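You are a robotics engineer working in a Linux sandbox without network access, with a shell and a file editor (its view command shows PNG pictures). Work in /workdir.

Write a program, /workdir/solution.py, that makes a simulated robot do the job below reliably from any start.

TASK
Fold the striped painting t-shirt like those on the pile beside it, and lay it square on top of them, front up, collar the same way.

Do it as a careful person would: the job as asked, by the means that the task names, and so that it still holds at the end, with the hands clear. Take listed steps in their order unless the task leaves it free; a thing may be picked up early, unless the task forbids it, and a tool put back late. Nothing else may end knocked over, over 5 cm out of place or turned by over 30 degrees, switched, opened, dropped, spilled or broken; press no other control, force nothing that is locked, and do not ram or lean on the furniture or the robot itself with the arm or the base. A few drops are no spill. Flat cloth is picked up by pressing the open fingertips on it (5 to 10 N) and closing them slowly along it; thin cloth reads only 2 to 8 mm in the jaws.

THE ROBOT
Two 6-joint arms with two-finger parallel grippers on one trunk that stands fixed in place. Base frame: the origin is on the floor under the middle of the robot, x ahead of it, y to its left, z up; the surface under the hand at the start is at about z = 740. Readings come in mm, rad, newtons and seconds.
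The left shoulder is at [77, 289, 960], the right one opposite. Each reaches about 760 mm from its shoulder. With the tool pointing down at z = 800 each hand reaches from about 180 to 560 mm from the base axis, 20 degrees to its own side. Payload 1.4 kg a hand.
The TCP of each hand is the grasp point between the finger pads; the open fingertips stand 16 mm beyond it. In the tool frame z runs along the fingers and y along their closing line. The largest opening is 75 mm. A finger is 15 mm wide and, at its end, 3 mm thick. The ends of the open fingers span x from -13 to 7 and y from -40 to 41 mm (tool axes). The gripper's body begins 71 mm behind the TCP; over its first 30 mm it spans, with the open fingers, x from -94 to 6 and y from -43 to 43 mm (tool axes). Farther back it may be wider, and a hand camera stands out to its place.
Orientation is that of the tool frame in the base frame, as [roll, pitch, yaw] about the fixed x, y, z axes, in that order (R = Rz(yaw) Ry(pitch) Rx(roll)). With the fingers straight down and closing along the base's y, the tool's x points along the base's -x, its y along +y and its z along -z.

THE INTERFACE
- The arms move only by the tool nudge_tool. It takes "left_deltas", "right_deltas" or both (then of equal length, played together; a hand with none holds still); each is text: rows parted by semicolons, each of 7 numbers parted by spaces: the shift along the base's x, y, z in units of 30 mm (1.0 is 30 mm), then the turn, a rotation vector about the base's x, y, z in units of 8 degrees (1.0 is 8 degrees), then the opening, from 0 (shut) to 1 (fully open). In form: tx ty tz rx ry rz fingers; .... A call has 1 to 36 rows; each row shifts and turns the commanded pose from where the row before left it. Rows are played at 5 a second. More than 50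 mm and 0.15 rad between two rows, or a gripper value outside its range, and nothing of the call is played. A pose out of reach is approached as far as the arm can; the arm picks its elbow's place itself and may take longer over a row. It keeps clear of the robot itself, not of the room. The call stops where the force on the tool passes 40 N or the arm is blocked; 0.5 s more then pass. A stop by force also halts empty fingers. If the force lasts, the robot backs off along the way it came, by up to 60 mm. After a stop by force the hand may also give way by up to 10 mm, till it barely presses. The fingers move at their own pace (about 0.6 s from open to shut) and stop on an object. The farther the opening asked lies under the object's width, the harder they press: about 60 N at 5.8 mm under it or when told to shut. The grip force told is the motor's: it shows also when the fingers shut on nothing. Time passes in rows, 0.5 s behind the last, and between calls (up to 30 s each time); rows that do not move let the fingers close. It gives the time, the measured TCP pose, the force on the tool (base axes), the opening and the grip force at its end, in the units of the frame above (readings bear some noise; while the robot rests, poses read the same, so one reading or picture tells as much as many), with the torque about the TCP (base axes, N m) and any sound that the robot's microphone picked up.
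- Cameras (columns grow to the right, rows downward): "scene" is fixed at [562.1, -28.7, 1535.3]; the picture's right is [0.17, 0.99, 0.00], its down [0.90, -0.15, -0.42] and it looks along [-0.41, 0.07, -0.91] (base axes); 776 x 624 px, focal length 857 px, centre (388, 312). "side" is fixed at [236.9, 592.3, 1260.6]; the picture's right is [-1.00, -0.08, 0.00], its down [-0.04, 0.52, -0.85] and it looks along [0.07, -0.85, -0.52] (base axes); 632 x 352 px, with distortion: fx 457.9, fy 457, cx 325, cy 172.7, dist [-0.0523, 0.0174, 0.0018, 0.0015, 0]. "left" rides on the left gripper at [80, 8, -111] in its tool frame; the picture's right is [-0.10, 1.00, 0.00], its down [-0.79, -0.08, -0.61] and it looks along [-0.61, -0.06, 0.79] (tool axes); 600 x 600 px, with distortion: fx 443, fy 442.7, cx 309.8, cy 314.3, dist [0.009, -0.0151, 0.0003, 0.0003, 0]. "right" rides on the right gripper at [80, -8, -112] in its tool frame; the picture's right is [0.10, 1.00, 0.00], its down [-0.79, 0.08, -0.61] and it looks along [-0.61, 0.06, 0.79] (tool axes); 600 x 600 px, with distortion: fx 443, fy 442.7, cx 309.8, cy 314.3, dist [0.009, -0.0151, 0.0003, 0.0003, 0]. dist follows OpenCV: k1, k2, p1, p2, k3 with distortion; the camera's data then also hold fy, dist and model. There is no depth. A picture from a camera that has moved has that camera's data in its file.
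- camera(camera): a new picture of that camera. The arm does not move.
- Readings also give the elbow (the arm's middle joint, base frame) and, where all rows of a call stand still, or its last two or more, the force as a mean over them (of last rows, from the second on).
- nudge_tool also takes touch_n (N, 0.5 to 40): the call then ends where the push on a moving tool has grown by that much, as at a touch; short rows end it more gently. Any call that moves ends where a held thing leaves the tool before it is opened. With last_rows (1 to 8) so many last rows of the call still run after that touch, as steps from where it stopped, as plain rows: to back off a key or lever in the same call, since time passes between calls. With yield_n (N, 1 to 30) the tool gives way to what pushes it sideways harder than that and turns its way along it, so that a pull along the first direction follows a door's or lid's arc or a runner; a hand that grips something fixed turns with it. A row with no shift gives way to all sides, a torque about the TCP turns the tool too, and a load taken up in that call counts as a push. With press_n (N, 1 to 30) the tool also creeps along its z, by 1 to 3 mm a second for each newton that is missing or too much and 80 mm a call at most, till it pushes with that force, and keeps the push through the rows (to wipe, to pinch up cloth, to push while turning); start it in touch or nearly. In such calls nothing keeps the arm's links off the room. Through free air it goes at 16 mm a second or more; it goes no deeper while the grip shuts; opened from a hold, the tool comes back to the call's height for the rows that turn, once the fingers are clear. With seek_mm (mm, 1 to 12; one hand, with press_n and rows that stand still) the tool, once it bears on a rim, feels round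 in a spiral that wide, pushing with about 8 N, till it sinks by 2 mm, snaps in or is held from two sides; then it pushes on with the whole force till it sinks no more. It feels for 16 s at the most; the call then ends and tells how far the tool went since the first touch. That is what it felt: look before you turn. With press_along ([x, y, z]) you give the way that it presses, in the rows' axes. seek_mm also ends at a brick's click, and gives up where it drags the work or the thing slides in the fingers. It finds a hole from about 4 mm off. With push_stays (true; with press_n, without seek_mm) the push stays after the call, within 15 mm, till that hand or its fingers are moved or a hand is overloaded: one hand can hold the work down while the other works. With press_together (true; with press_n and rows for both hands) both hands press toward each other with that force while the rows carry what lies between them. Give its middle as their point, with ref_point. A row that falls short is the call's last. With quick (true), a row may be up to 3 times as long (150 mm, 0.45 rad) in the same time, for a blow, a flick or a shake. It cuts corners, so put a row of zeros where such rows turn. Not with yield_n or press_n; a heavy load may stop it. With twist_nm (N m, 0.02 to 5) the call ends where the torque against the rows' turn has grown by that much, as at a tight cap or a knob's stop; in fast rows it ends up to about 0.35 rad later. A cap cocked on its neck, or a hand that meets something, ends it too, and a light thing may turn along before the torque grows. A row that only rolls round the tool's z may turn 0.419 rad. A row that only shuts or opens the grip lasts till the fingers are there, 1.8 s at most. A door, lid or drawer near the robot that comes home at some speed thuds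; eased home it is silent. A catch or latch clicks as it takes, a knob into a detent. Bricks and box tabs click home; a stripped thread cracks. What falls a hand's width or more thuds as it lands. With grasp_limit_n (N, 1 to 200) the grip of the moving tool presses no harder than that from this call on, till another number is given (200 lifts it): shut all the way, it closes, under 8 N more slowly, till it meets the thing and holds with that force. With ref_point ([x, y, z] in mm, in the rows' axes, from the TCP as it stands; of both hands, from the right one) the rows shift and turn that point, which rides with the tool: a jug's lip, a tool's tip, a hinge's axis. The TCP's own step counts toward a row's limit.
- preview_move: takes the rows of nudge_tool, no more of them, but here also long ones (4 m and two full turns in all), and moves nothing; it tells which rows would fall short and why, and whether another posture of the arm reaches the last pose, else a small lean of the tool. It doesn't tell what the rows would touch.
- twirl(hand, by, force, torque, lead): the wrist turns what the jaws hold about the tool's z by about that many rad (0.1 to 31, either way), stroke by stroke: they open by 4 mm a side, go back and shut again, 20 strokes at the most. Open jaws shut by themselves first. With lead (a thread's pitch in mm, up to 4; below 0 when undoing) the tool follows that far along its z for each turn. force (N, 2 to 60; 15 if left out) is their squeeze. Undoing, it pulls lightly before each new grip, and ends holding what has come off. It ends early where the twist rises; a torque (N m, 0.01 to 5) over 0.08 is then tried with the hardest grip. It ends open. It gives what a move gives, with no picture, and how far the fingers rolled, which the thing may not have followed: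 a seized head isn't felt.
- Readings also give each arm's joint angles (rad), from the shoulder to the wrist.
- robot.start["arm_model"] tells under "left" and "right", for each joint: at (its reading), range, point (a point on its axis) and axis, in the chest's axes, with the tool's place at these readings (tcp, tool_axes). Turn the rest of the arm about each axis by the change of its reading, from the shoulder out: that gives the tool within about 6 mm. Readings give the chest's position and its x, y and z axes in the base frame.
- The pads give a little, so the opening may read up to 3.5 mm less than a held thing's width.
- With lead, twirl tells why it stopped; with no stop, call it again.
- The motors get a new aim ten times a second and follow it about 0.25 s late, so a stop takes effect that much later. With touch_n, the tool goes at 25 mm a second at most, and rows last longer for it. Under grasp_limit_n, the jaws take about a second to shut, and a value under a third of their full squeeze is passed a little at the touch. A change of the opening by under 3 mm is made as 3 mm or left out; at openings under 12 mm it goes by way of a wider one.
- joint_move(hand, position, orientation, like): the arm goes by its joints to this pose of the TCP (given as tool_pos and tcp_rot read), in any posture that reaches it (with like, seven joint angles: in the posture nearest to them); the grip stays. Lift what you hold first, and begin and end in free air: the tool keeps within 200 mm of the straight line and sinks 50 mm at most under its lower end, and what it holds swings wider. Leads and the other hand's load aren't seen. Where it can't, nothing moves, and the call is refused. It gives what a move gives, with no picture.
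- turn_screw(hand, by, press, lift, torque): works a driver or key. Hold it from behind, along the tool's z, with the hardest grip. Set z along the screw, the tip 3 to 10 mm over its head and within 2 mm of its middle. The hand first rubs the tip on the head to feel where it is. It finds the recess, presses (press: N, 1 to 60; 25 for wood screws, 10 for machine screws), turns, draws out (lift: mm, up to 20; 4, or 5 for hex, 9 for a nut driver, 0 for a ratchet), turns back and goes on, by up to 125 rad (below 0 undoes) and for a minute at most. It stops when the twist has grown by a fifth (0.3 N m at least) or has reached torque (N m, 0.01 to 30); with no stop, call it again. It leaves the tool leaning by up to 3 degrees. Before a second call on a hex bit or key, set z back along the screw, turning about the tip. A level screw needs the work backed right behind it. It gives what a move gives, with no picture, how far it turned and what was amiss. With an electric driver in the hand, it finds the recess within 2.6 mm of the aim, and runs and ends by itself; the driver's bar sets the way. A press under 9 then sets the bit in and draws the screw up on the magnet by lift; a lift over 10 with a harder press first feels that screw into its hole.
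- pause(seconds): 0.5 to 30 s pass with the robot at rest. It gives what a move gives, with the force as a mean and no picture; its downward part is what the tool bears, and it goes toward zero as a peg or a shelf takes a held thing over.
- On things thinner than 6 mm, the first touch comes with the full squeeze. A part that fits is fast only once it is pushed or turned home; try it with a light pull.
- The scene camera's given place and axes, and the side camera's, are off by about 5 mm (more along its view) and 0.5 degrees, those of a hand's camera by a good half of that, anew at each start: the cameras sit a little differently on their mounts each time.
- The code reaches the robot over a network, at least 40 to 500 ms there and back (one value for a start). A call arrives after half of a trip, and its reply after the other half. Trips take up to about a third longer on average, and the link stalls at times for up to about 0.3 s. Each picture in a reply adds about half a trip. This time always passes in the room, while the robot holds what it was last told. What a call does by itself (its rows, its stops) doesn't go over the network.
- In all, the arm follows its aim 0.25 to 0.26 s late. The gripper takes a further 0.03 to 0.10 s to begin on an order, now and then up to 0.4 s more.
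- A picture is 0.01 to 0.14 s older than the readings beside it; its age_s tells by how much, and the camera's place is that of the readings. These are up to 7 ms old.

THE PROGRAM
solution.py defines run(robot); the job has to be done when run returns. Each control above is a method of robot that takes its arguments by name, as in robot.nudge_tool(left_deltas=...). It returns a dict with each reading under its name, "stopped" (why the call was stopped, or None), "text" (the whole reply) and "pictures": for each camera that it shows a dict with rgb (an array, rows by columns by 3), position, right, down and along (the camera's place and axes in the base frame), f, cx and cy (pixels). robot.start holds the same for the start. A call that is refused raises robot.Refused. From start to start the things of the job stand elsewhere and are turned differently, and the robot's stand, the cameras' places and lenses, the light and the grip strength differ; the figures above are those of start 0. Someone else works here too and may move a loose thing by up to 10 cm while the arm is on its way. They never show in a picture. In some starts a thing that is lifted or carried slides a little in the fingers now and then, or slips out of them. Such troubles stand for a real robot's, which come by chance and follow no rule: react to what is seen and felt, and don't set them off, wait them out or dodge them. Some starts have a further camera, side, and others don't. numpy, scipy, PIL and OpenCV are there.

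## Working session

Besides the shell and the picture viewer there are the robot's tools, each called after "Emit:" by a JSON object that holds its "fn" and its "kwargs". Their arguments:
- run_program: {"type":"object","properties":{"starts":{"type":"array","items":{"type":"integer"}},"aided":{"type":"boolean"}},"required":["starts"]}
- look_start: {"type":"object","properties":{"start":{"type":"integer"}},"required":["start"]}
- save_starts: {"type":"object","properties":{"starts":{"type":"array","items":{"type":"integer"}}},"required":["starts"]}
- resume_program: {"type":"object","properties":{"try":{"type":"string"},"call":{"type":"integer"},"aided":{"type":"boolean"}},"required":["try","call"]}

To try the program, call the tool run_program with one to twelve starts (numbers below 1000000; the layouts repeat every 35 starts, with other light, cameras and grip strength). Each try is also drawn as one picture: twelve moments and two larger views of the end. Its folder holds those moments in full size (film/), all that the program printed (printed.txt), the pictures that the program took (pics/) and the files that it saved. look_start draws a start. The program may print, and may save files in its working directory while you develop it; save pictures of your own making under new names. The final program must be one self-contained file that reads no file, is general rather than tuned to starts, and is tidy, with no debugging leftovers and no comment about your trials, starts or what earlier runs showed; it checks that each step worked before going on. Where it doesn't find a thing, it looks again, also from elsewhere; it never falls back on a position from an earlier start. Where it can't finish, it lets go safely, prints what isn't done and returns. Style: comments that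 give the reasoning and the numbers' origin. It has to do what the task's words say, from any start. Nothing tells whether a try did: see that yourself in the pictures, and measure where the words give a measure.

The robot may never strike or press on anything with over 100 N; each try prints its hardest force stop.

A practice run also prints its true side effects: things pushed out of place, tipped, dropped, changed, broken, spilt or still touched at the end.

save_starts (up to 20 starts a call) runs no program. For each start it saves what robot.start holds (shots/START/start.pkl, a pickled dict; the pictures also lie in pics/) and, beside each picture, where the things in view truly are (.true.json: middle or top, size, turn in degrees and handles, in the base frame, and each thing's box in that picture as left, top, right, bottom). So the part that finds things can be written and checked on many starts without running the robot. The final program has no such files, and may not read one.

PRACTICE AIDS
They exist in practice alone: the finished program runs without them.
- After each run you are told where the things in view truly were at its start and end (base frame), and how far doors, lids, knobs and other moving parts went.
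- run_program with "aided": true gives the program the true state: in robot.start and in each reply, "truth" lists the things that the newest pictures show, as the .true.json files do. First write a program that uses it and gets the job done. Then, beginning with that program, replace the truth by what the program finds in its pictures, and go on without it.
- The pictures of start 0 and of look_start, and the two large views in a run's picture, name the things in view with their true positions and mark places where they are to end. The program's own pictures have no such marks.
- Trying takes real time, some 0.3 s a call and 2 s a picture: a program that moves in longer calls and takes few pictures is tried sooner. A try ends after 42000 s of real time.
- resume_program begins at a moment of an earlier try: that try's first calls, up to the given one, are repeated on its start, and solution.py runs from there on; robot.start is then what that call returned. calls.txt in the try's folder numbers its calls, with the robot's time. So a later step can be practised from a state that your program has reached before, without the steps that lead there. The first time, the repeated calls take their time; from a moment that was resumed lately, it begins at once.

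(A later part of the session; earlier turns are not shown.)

View /tmp/a.png

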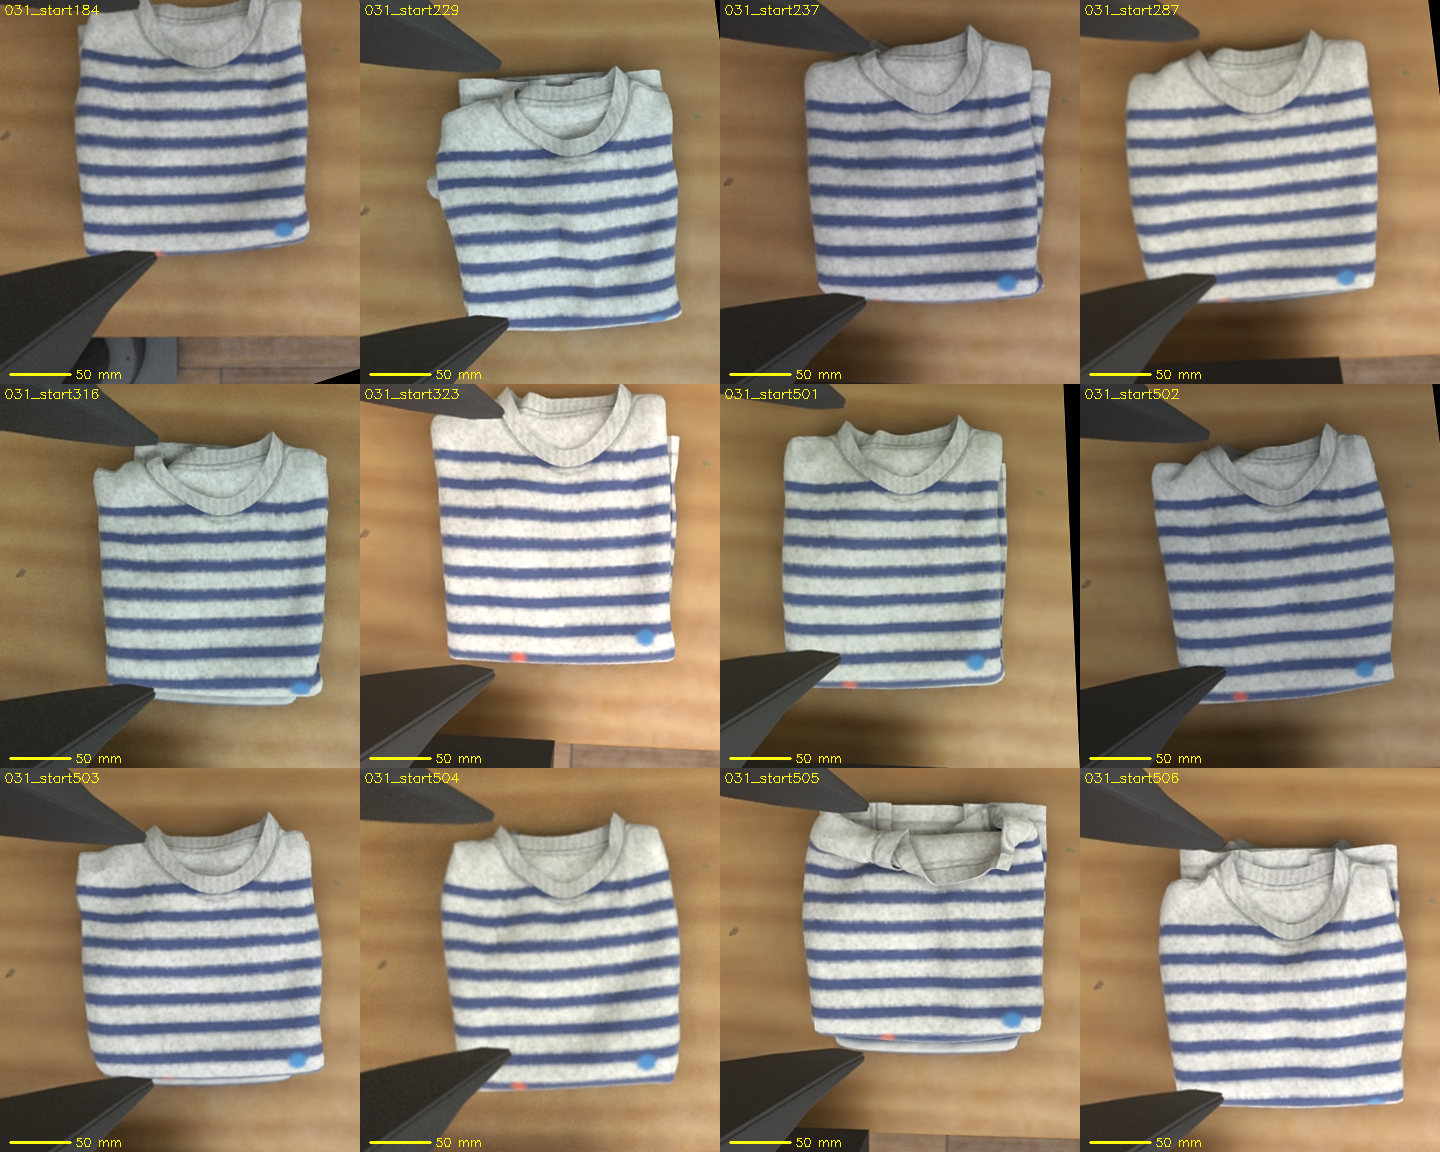

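```bash
cd /workdir; wc -l dev/a4.py dev/s4.py dev/f16.py; cat dev/f16.py
```

```text
  364 dev/a4.py
  276 dev/s4.py
  638 dev/f16.py
 1278 total
DRY = globals().get('DRY', False); LIGHT = True                                         #DEV
NTOP, TRUTH = [0], {}                                                                   #DEV
def note(reply):                                                                        #DEV
    ts = [t for t in reply.get('truth') or [] if isinstance(t, dict)]; zs = [t['centre'][2] for t in ts if 'corners' not in t]   #DEV
    for t in ts: TRUTH[t['name'] + ('' if 'corners' in t else ' up' if (t['centre'][2] > np.mean(zs) if len(zs) > 1 else t['centre'][2] > 760) else ' low')] = t   #DEV
    return reply                                                                        #DEV
def truth(tag):                                                                         #DEV
    for n, t in sorted(TRUTH.items()):                                                  #DEV
        if 'shirt' in n: log('    TRUTH', tag, n[-4:], *[np.array(t[k]).ravel().round() for k in ('centre', 'yaw', 'tilt', 'own_corners', 'neck', 'top_z') if k in t])   #DEV
    TRUTH.clear()                                                                       #DEV
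def pics(arms, *cs):                                                                    #DEV
    if LIGHT: return                                                                    #DEV
    for c in cs:                                                                        #DEV
        try: note(arms.robot.camera(camera=c))                                          #DEV
        except arms.robot.Refused: pass                                                 #DEV
def savetop(arms, views, z, name, region=None):                                         #DEV
    W = np.array([v.from_above(cv2.erode(np.float32(v.marks != 0), disc(3)) + .002, arms.errors, z) for v in views])   #DEV
    W = W / np.array([1 + (np.linalg.norm(GRID - v.camera(arms.errors)[0][:2], axis=2) / 200) ** 6 for v in views])   #DEV
    im = (np.array([v.from_above(v.rgb, arms.errors, z) for v in views]) * W[..., None]).sum(0) / (W.sum(0)[..., None] + 1e-12)   #DEV
    im = cv2.resize(np.uint8(np.clip(im, 0, 255)), None, fx=2, fy=2, interpolation=cv2.INTER_CUBIC)   #DEV
    if region is not None: cv2.drawContours(im, [2 * c for c in cv2.findContours(region, 0, 1)[0]], -1, (0, 255, 0), 1)   #DEV
    NTOP[0] += 1; cv2.imwrite('top%02d_%s.png' % (NTOP[0], name), im[::-1, ::-1, ::-1])   #DEV
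    pickle.dump((arms.errors, [(v.hand, v.tcp, v.axes) for v in views]), open('top%02d.pkl' % NTOP[0], 'wb'))   #DEV
FAKE = {}                                                                               #DEV
# --------------------------------------------------------------------------------------
# Looking
# --------------------------------------------------------------------------------------

def pair(middle, z, angle, span):
    """Places for both hands, the left one on the side that the angle points to."""
    return at(middle + np.outer([0.5, -0.5], span * heading(angle)), z)


def snap(arms, hands=(LEFT, RIGHT)):
    """A new view from each of these hands."""
    pictures = [arms.robot.camera(camera=HANDS[k])["pictures"][HANDS[k]] for k in hands]
    return [View(k, picture, *arms.measured(), arms.widths()[k])
            for k, picture in zip(hands, pictures)]


def look(arms, middle, angle, span, gaps):
    """Views from both sides of a place, from 260 mm up, where the two cameras together
    cover a whole shirt. The fingers hide a part of each, and another part with another gap."""
    tips, views = pair(middle, TABLE + 260, angle + 90, span), []
    for gap in gaps:
        arms.move(aim(tips, np.add([-90, 90], angle), 0, 0, gap, 0), tag='look')
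        views += snap(arms)
    return views


def look_down(arms, places):
    """Views from the right hand alone, the only one that reaches over the pile. At this
    height it does not reach beyond x = 400."""
    arms.move(aim([360, 240, 1000], -45, 0, 0, hand=LEFT), tag='aside')
    views = []
    for x, y in places:
        arms.move(aim([min(x, 400), y, 1045], 90, -20, 0, OPEN, hand=RIGHT), tag='see pile')
        views += snap(arms, [RIGHT])
    return views


def find_shirt(arms):
    """The flat shirt's pose, and the views that show it. Its outline also calibrates the
    hands, so it is seen in postures like those of the work: each hand once far out."""
    for middle in ([410, 30], [410, 130], [380, -80]):
        views = look(arms, middle, 0, 410, [OPEN])
        pose = search(table_map(views, arms.errors, TABLE + 2), SHIRT, range(-180, 180, 6))
        arms.move(aim([[540, 210, 880], [350, 60, 900]], [-45, 30], [15, 20], 0), tag='cal')
        views += snap(arms)
        arms.move(aim([[400, 190, 950], [400, -130, 950]], [-20, 20], 0, 0),
                  aim([[390, 10, 900], [520, -130, 880]], [-45, 45], [25, 15], 0), tag='cal')
        views += snap(arms)
        if DRY: return TRUE.copy(), views                                               #DEV
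        # The second fit starts near the answer, and so is not led off by other edges.
        pose, errors = fit_shirt(views, *fit_shirt(views, pose, arms.errors))
        seen, alike = agreement(table_map(views, errors, TABLE + 2), filled(placed(SHIRT, pose)))
        log('    SHIRT', pose, 'agree %.2f %.2f' % (seen, alike), np.degrees(errors[:, :6]).ravel()); truth('shirt')   #DEV
        if seen > 0.5 and alike > 0.88:
            arms.errors = errors
            savetop(arms, views, TABLE + 2, 'cal', filled(placed(SHIRT, pose)))          #DEV
            return pose, views
    raise Trouble("no shirt lies flat on the table")


def find_pile(arms, shirt, expected=None):
    """The pile as (x, y, angle of its collar, length, width). Shirt is the region of the map
    to leave out, or None once it lies on the pile. The pile is looked for where it is
    expected, then ever farther round."""
    tours = [[(370, -300), (370, -470)], [(300, -570), (400, -390), (400, -180)]]
    z, size = PILE_RIM, np.array([228.0, 188.0])      # half the shirt's length, by 188
    if expected is not None:
        tours.insert(0, expected[:2] + [(20, 0), (20, -70)])
        size = expected[3:]
    if shirt is None:
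        # With the new shirt on top the outline is widest higher up, and looks a little larger.
        z, size, shirt = PILE_TOP, size + [8, 20], np.zeros(GRID.shape[:2], np.uint8)
    views = []
    for tour in tours:
        views += look_down(arms, tour)
        if DRY: return FAKE['pile'].copy()                                              #DEV
        marks = table_map(views, arms.errors, z) * (1 - cv2.dilate(shirt, disc(9)))
        pose = search(marks, FOLDED * size, range(0, 180, 6))
        # The outline is nearly the same all four ways round, but the collar's end is plain.
        ways = pose[2] + np.arange(4) * 90
        end = [(68, -55), (90, -55), (90, 55), (68, 55)]
        blue = np.array([striped(views, arms.errors, z, placed(end, np.r_[pose[:2], way]))
                         for way in ways])
        way = (ways[(blue - np.roll(blue, 2)).argmin()] + 180) % 360 - 180
        pose = search(marks, FOLDED * size, way + np.arange(-12, 13, 4))
        pile = fit_pile(views, arms.errors, np.r_[pose, size], z)
        seen, alike = agreement(marks, filled(placed(FOLDED * pile[3:], pile)))
        log('    PILE', pile, 'meant', expected, 'agree %.2f %.2f stripes' % (seen, alike), (blue * 1000).round()); truth('pile'); savetop(arms, views, z + 10, 'pile', filled(placed(FOLDED * pile[3:], pile)))   #DEV
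        if seen > 0.55 and alike > 0.75:
            return pile if expected is None else np.r_[pile[:3], expected[3:]]
    raise Trouble("the pile is not to be seen on the right")


def survey(arms, frame, pile):
    """The shape of the partly folded shirt, which was laid down at the frame."""
    for shift in ([0, 0], [-30, -70], [-30, 70]):
        views = look(arms, placed((-135, 145), frame) + shift, frame[2], 470, [0, OPEN])
        marks = table_map(views, arms.errors, TABLE + 7)
        marks[filled(placed(FOLDED * (pile[3:] + 24), pile)) > 0] = -1
        region = cloth_region(marks, placed((-70, 170), frame))
        if DRY: region = filled(placed(np.array(FAKE['shape'], float), frame))           #DEV
        seen, _ = agreement(marks, region)
        pics(arms, 'scene', 'side'); savetop(arms, views, TABLE + 10, 'shape', region); log('    seen %.2f area %.0f' % (seen, region.sum() * CELL ** 2)); truth('shape')   #DEV
        if DRY: seen = 1                                                                 #DEV
        # Even as a strip it covers more than 400 by 150 mm, and it keeps its length of 445.
        if seen > 0.9 and region.sum() * CELL ** 2 > 400 * 150:
            shape = Shape(region, frame[2])
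            s = shape; log('    SHAPE angle %.1f' % s.angle, 'ends', s.ends, 'corners', s.corners(0).ravel(), s.corners(1).ravel(), 'widths', s.widths())   #DEV
            if abs(np.ptp(shape.ends) - 445) < 45:
                return shape
    raise Trouble("the shirt does not lie as it should")


def hem_swing(arms, pile, expected):
    """How much nearer the far corner of the dragged strip's hem lies than expected (in the
    pile's axes). Only the right hand sees it, past the cloth that it holds. Unless bare table
    shows beside the corner, the corner is hidden, and no swing is told."""
    views = snap(arms, [RIGHT])
    marks = table_map(views, arms.errors, TABLE + 7)
    region = cloth_region(marks, placed(expected + [-40, 45], pile))
    savetop(arms, views, TABLE + 7, 'hem', region); truth('hem')                         #DEV
    along, across = local(GRID[region > 0], pile).T
    end = along[abs(across + 45) < 30].max(initial=0)
    far = across[abs(along - end + 35) < 15].min(initial=0)
    beside = marks[filled(placed([(end - back, far - out) for back, out in
                                  ((20, 5), (50, 5), (50, 15), (20, 15))], pile)) > 0]
    log('    HEM end %.0f expected %.0f swing %.0f beside %.2f' % (end, expected[0], far - expected[1], beside.mean()))   #DEV
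    seen = abs(end - expected[0]) < 50 and beside.sum() < -0.7 * beside.size
    return far - expected[1] if seen else 0


# --------------------------------------------------------------------------------------
# Handling cloth
# --------------------------------------------------------------------------------------

def pinch(arms, spots, angles, gap, force, via, check, shift=0, least=1.5):
    """Both hands press on the cloth at the spots and close, moving by the shift as they do.
    Check gets the views from just above and returns the spots, corrected; so does this. A
    grip thinner than least has too few layers, and is tried again, wider and harder."""
    shift = shift + np.zeros((2, 2))
    stages = ((spots, TABLE + 36, 0), (spots, TABLE, force), (spots + shift, TABLE, force))
    states = np.array([aim(at(xy, z), *angles, gap, -push * UP)[0] for xy, z, push in stages])
    angles = arms.ease(states, tied=False)[1, :, ANGLES]
    log('    pinch', spots.ravel(), angles.ravel())                                      #DEV
    # A pitched finger stands on an edge of its end, and a pressing arm draws in by 5 mm.
    lean = np.sin(np.radians(angles[:, 1]))
    z = TABLE + 1 + np.maximum(7 * lean, -16 * lean)
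    lead = (5 - 14 * np.maximum(lean, 0))[:, None] * unit(spots - BASES[:, :2])
    arms.move(via, aim(at(spots + lead, z + 36), *angles.T, gap), tag='hover')
    spots = check(snap(arms))
    hands, ends = np.array([LEFT, RIGHT]), spots + shift
    for more in (0, 2, 4):
        xy, low = (spots + lead)[hands], z[hands]
        again = [aim(at(xy, low + 2), push=0, hand=hands, rows=2),
                 aim(at(xy, low + 12), gap=gap + 3 * more, hand=hands, rows=3)] if more else []
        # The push is asked for only after a slow touch: a fast one peaks at over 40 N.
        arms.move(*again, aim(at(xy, low + 12), *angles[hands].T, hand=hands),
                  aim(at(xy, low), push=-UP, hand=hands, rows=3),
                  aim(push=-(force + more) * UP, hand=hands, rows=4), aim(),
                  aim(at((ends + lead)[hands], low), gap=0, hand=hands, rows=6), aim(), tag='pinch')
        pics(arms, 'left', 'right'); log('    GRIP', arms.widths(), 'lag', (spots + shift - arms.pose()[0][:, :2]).ravel())   #DEV
        # Friction may have held a hand back from where it was to close.
        ends = ends + 1.3 * np.clip(spots + shift - arms.pose()[0][:, :2], -15, 15)
        hands = np.flatnonzero(arms.widths() < least)
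        if not len(hands):
            break
    if arms.widths().min() < 1:
        raise Trouble("the fingers got no hold of the shirt")
    arms.holding = True
    return spots


def pinch_edge(arms, shape, near, inward, angles, force, via, depth=12, extra=0, least=1.5):
    """A grip on the very edge, which leaves no curl: one finger stands on the table outside
    it and sweeps it against the other, which stays on the cloth. For that the hand goes
    inward by nearly half its gap, and by the extra that it lags. Returns the grips."""
    gap, sweep = 44, 18
    inward = inward + np.zeros((2, 2))
    spots = np.array([shape.edge(*line) for line in zip(near, inward)]) + depth * inward
    log('    edge moved', ((spots - near) * inward).sum(1) - depth)                       #DEV

    def check(views):
        log('    HOVER agree %.2f %.2f' % agreement(table_map(views, arms.errors, TABLE + 5), shape.region))   #DEV
        if DRY: return spots                                                             #DEV
        if agreement(table_map(views, arms.errors, TABLE + 5), shape.region)[1] < 0.75:
            raise Trouble("the shirt has been moved")
        return spots

    shift = (sweep + np.reshape(extra, (-1, 1))) * inward
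    return pinch(arms, spots, angles, gap, force, via, check, shift, least) + sweep * inward


def release(arms, sweep=(0, 0)):
    """Open a little, so that the fingers miss the table, slip off the cloth and rise."""
    arms.holding = False
    pics(arms, 'scene', 'left', 'right')                                                 #DEV
    tips = arms.state[:, XYZ] + at(sweep, 0)
    arms.move(aim(gap=28), aim(tips, step=14), aim(tips + 70 * UP), tag='release')


def let_go(arms):
    """From anywhere: set down what is held, open, and rise clear of the things. Whatever
    stops one of these moves, the others are still tried."""
    tips = arms.state[:, XYZ] + 8 * UP
    if arms.holding:
        tips[:, 2] = np.minimum(tips[:, 2], PILE_TOP + 40)
    arms.holding = False
    lifted = at(tips, np.maximum(tips[:, 2], PILE_TOP + 100))
    for goal in (aim(tips, push=0, step=25, rows=2), aim(gap=40, rows=2), aim(lifted, step=25)):
        with contextlib.suppress(Trouble, arms.robot.Refused):
            arms.move(goal, tag='let go')


def slide_shirt(arms, pose, shift, inner):
    """Draw the flat shirt along under the open fingers, held as near the hem as the table
< truncated lines 245-403 >
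...where that elbow is, and within its own reach.
            beyond = dot(near, heading(angle_of(far) + 90).T)[:, 0]
            near_x, near_y = (near + BASES[RIGHT, :2]).T
            lack = np.maximum([np.hypot(*far.T) - 578, 3 * (80 - beyond), -160 - near_y,
                               5 * (self.inner - near_x), 5 * (15 - room)], 0)
            # Cloth follows well toward the hem; sideways it is more apt to ruck.
            shift = shifts[((lack ** 2).sum(0) + shifts ** 2 @ [0.02, 0.4]).argmin()]
            log('    PLACE', shift, 'lack', lack[:, (shifts == shift).all(1)].ravel())   #DEV
            if np.hypot(*shift) < 28:       # so little the hands make up for by leaning
                return pose, views
            slide_shirt(self.arms, pose, shift, self.inner)
        raise Trouble("the shirt stays out of reach")

    def fold_first_side(self):
        """Lift the shirt by its right fold line, turn it a quarter, and lay it down away
        from the robot. It then lies face down, collar to the right, that side folded in."""
        arms = self.arms
        pose, views = self.place_shirt()

        def check(close_views):
            if DRY: return self.grips(pose)                                              #DEV
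            found, errors = fit_shirt(views + close_views, pose, arms.errors)
            marks = table_map(close_views, errors, TABLE + 2)
            log('    HOVER', found, 'agree %.2f %.2f' % agreement(marks, filled(placed(SHIRT, found))))   #DEV
            if agreement(marks, filled(placed(SHIRT, found)))[1] < 0.8:
                raise Trouble("the shirt has been moved")
            arms.errors = errors
            return self.grips(found)

        # Front and back together read 3 mm; with the front alone the shirt would shear.
        spots, yaw = self.grips(pose), pose[2] + np.array([-12, 10])
        via = aim(at(spots + [[30, 70], [0, -50]], 850), yaw, 0, 0, 46)
        middle = pinch(arms, spots, (yaw, 0, 0), 46, 9, via, check, least=2.4).mean(0)
        span, first_yaw = np.hypot(*(spots[0] - spots[1])) + 2, arms.state[:, 3]

        def hold(middle, z, turned=1, pitch=0, **more):
            """The fold held taut, turned by this part of the quarter. High up, the wrists
            follow the turn only partly, and lean."""
            angle = (pose[2] + 180) * (1 - turned) + (self.frame[2] + 90) * turned
            last_yaw = np.array([-100, -73] if turned == 1 and z < 900 else [-80, -45])
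            return aim(pair(middle, z, angle, span), first_yaw * (1 - turned) + last_yaw * turned,
                       pitch, 16 * (z > 1000), push=0, step=38, **more)

        def short_of_fold(way):
            return placed((-way, span / 2), self.frame)

        # The body hangs 240 mm from the grips, which take up 23 mm, and the sleeve 340 mm.
        # Lifted clear, the sleeve swings to the near side and touches down first.
        body = HALF_SHIRT[0][1] + self.pile[4] / 2 - 23
        laying = [hold(short_of_fold(290 - way), TABLE + z)
                  for way, z in lay_down(body, 285 - body)]
        arms.move(hold(middle, 785, 0, None, rows=2), hold(middle + [0, 50], 850, 0.2),
                  hold((middle + [380, 90]) / 2, 910, 0.42),
                  hold(short_of_fold(150) - [20, 90], 970, 0.68),
                  hold(short_of_fold(302), TABLE + 345), hold(short_of_fold(327), TABLE + 352),
                  aim(), hold(short_of_fold(290), TABLE + body + 12), *laying,
                  hold(short_of_fold(0), TABLE + 22), tag='R1')
        release(arms)
        FAKE['shape'] = [(23, 386), (23, -40), (-120, -62), (-315, 47), (-262, 140), (-229, 125), (-229, 386)]   #DEV

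    def fold_second_side(self):
        """Fold the near side over by its hem corner and its cuff, to the pile's width."""
        arms = self.arms
        shape = survey(arms, self.frame, self.pile)
        # With one side in, the hem is about 250 mm wide instead of 332.
        if shape.widths()[-1] > 295:
            raise Trouble("the first side does not stay folded")
        (near, end), (far, _) = shape.corners(1)
        outermost = shape.points @ [-1, -0.25]      # slanted, to pick the cuff's upper corner
        cuff = shape.points[outermost > outermost.max() - 3].mean(0)
        edges = np.array([(near, end - 13), cuff])
        # The strip is made 5 mm narrower than the pile: it spreads when it is folded in half.
        flaps = np.array([far, shape.sides(cuff[1])[1]]) - edges[:, 0] - self.pile[4] + [4, 6]
        edges, yaw = edges @ shape.axes, shape.angle + np.array([-90, 90])
        log('    edges', edges.ravel(), 'flaps', flaps)                                   #DEV
        via = aim(at(edges + 30 * shape.across, 860), yaw, 0, 0, 44)
        grips = pinch_edge(arms, shape, edges, shape.across, (yaw, 0, 0), 7, via)
        # An edge travels twice its flap; the grips are 34 mm in, before and after. The arch
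        # is flatter than a half circle, so that it does not lift the rest.
        ways = np.maximum(2 * flaps - 68, 10)
        arch = ((0.03, 0.13), (0.25, 0.31), (0.5, 0.36), (0.78, 0.23), (1, 0))
        # A sleeve that lies turned toward the hem would pull a pleat into the shoulder. So
        # the cuff is brought to 108 mm from the collar's tips, as it is on the flat shirt.
        travel = np.c_[ways, [0, np.clip(shape.ends[0] + 108 - cuff[1], -45, 0)]] @ shape.axes
        arms.move(*[aim(at(grips + part * travel, TABLE + np.array([14, 18]) + rise * ways),
                        push=0, step=25) for part, rise in arch], tag='S3')
        release(arms)
        FAKE['shape'] = [(23, 386), (23, -40), (-69, -64), (-161, -40), (-161, 386)]     #DEV
        self.strip = survey(arms, self.frame, self.pile)
        if self.strip.widths().max() > self.pile[4] + 40:
            raise Trouble("the second side does not stay folded")

    def carry(self, poses):
        """Slide the pile with both hands. Only the weight on it keeps the lower shirt from
        arching up between them, to a squeeze of about 2 N a shirt; they use two thirds of it."""
        self.pile, shirts = poses[-1], 3 if self.region is None else 2
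        carry_pile(self.arms, poses, 1.35 * shirts)

    def push(self, y, angle):
        """Push the pile straight to this y."""
        pile, self.pile = self.pile, np.r_[self.pile[0], y, angle, self.pile[3:]]
        push_pile(self.arms, pile, self.pile)

    def bring_pile(self, strip):
        """Set the pile in line with the strip, collar to collar, with 26 mm between them
        for the fingers."""
        arms, self.region = self.arms, strip.region
        middle = strip.sides(strip.ends.mean()).mean()
        goal = np.r_[[middle, strip.ends[0] - 26 - self.pile[3] / 2] @ strip.axes,
                     strip.angle + 90, self.pile[3:]]
        for left in range(6)[::-1]:
            pile = self.pile = find_pile(arms, self.region, self.pile)
            if self.home is None:
                self.home = pile
            # The fold goes by where the pile is seen, so it may be a little off the goal.
            off = abs(np.r_[strip.axes @ (pile - goal)[:2], pile[2] - goal[2]])
            log('    OFF', strip.axes @ (pile - goal)[:2], pile[2] - goal[2])             #DEV
            if (off < np.multiply([13, 14, 5], 1 if left > 1 else 1.6)).all():
                return
            if pile[1] < TURN_Y - 35:
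                self.push(TURN_Y, pile[2])
            else:
                # It is turned with room for its corners to swing, and slips a little on the
                # last stretch.
                clear, beyond = (goal + np.r_[way * strip.along, 0, 0, 0] for way in (-36, 6))
                self.carry([pile, clear, beyond] if off[2] > 15 else [pile, goal])
        raise Trouble("the pile could not be set in line with the shirt")

    def fold_onto_pile(self):
        """Drag the strip by its shoulders till the hem lies on the pile's collar end, then
        bring the shoulders back over it. That makes the last fold in place, front up."""
        arms = self.arms
        strip, self.strip = self.strip or survey(arms, self.frame, self.pile), None
        self.bring_pile(strip)
        pile = self.pile
        # Each corner is taken along its diagonal, and only just: a deep bite leaves a crease.
        # The right hand, stretched far out, lags more and must keep off the collar's tip.
        corners = strip.corners(0)
        corners[:, 1] = corners[:, 1].mean() + np.array([0, 4])
        corners, yaw = corners @ strip.axes, np.array([-45, 42])
        angles = (strip.angle + yaw, [20, 8], 7)
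        via = aim(at(corners + [[-30, 110], [0, 0]], 880), *angles, 44)
        grips = pinch_edge(arms, strip, corners, heading(strip.angle + yaw + 90).T, angles, 8, via,
                           depth=7, extra=[0, 6], least=1.75)
        middle, span = grips.mean(0), np.hypot(*(grips[0] - grips[1])) + 10
        aside = middle @ strip.across - strip.sides(strip.ends.mean()).mean()           #DEV
        length = strip.ends[1] - middle @ strip.along
        skew = -np.diff(arms.pose()[0][:, :2] @ strip.along)[0]    # the left hand's, to the hem
        log('    S4 length %.0f span %.0f aside %.0f skew %.1f' % (length, span, aside, skew))   #DEV

        def hold(middle, z, slope, angle, yaw, pitch, roll=0, step=30, askew=0, **more):
            """The cloth leaves the hands at the slope: 0 is to the left, 90 is down."""
            run, drop = (skew + askew) * heading(slope)
            tips = pair(middle, z, angle + 180, span)
            tips += np.outer([0.5, -0.5], at(run * heading(angle + 90), -drop))
            return aim(tips, np.add(angle, yaw), pitch, roll, push=0, step=step, **more)

        def over(way, z, slope, *angles, out=0, **more):
            """Over the pile, this far in from its collar end, and out from the robot. The
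            upper half, 185 mm long, can go out only by turning about the fold."""
            return hold(placed((pile[3] / 2 - way, 2 - out), pile), PILE_TOP + z, slope,
                        pile[2] - 90, *angles, askew=-out * span / 185, **more)

        # Half way, the hem is still on the table, and shows how the strip is running. It is
        # aimed 7 mm to the near side, since it drifts outward in the rest of the drag.
        way, z = 105, 148
        arms.move(hold(middle, 785, 30, strip.angle, yaw, None, rows=2),
                  hold(middle - 12 * strip.along, 880, 50, strip.angle, yaw, [30, 12]),
                  over(0, z, 65, yaw, [45, 16]), over(way, z, 65, yaw, [55, 16], -5), tag='pull')
        expected = np.array([pile[3] / 2 - way + trail(length, PILE_TOP + z - TABLE),
                             7 - strip.widths()[-1] / 2])
        # The strip is stiff in its plane: one hand ahead by 1 mm swings the hem by 2 to 3 mm.
        skew += np.clip(0.5 * hem_swing(arms, pile, expected), -15, 15)
        # The hem is to end 21 mm inside the tips of the pile's collar. The right hand pitches
        # forward, which draws its elbow back from where the left wrist comes.
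        way, z = 21 + trail(length, 255), 255
        arms.move(over(135, 185, 65, yaw, [55, 22]), over(190, 240, 65, yaw, [58, 30], 0),
                  over(way, z, 65, [-52, 42], [60, 33], step=22), tag='drag')
        pics(arms, 'scene', 'side', 'right'); truth('drag')                              #DEV
        # An arc about the pile's other end keeps the upper half taut; slack, it would kink.
        # It bows outward, so that the loose sleeve falls inside. The grips lie 55 to 60 mm
        # below the collar's tips, and end just above the layers.
        arms.move(over(238, 205, 90, [-52, 42], [58, 32], out=8),
                  over(172, 182, 115, [-35, 42], [44, 22], -10, out=20),
                  over(127, 145, 135, [-20, 41], [30, 13], -22, out=22),
                  over(89, 100, 150, [-10, 40], [25, 12], -30, out=16),
                  over(59, 38, 170, [-10, 40], [20, 12], -30, out=1, step=22), tag='S4')
        self.region = None
        # Swept forward, the fingers lay the collar flat instead of leaving it standing.
        release(arms, 35 * heading(pile[2]))

    def check_stack(self):
        """See that the shirt keeps within the 25 mm allowed of the pile's edges."""
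        arms, pile = self.arms, self.pile
        views = look_down(arms, pile[:2] + [(0, 50), (10, -25), (20, -100)])
        if DRY: return                                                                   #DEV
        region = cloth_region(table_map(views, arms.errors, PILE_TOP + 18), pile[:2])
        points = local(GRID[region > 0], pile)
        pics(arms, 'scene', 'side'); truth('done')                                       #DEV
        log('    RESULT', points.min(0) + pile[3:] / 2, points.max(0) - pile[3:] / 2); savetop(arms, views, PILE_TOP + 20, 'done', filled(placed(FOLDED * pile[3:], pile)))   #DEV
        overhang = (abs(points) - pile[3:] / 2).max()
        if overhang > 25:
            raise Trouble("it stands out over the pile's edge by %.0f mm" % overhang)

    def return_pile(self):
        """Turn the pile back and push it to where it stood: if it can be, to within about
        half of the 50 mm and 30 degrees that are allowed."""
        arms, home = self.arms, self.home
        for left in range(6)[::-1]:
            pile = self.pile = find_pile(arms, self.region, self.pile)
            off, within_reach = abs(pile - home), pile[1] > TURN_Y - 35
            # A push squares the pile by itself, but does not mend its x.
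            astray = (off[[0, 2]] > ([28, 16] if within_reach and left > 3 else [38, 22])).any()
            if not astray and off[1] < 20:
                return
            if left and astray and within_reach:
                # Both ways of moving it drift outward, together by about a centimetre.
                self.carry([pile, np.r_[home[0] - 10, TURN_Y, home[2:]]])
            elif left:
                self.push(TURN_Y if astray else home[1], home[2])
        raise Trouble("it stays out of place")


def run(robot):
    if DRY: FAKE['pile'] = np.array([*PILE0[:2], 1, 227, 187.])                          #DEV
    log('VARIANT', {}); camera = robot.camera; robot.camera = lambda **k: note(camera(**k))   #DEV
    job = Job(robot)
    try:
        job.attempt(job.fold_first_side)
        job.attempt(job.fold_second_side)
        job.attempt(job.fold_onto_pile)
        job.attempt(job.check_stack, tries=1)
    except Trouble as trouble:
        log('FAILED', trouble)                                                           #DEV
        print("Not done: the shirt is not folded square on the pile (%s)." % trouble)
    if job.home is not None:
        try:
            job.attempt(job.return_pile, tries=2)
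        except Trouble as trouble:
            log('FAILED', trouble)                                                       #DEV
            print("Not done: the pile is not put back (%s)." % trouble)
```

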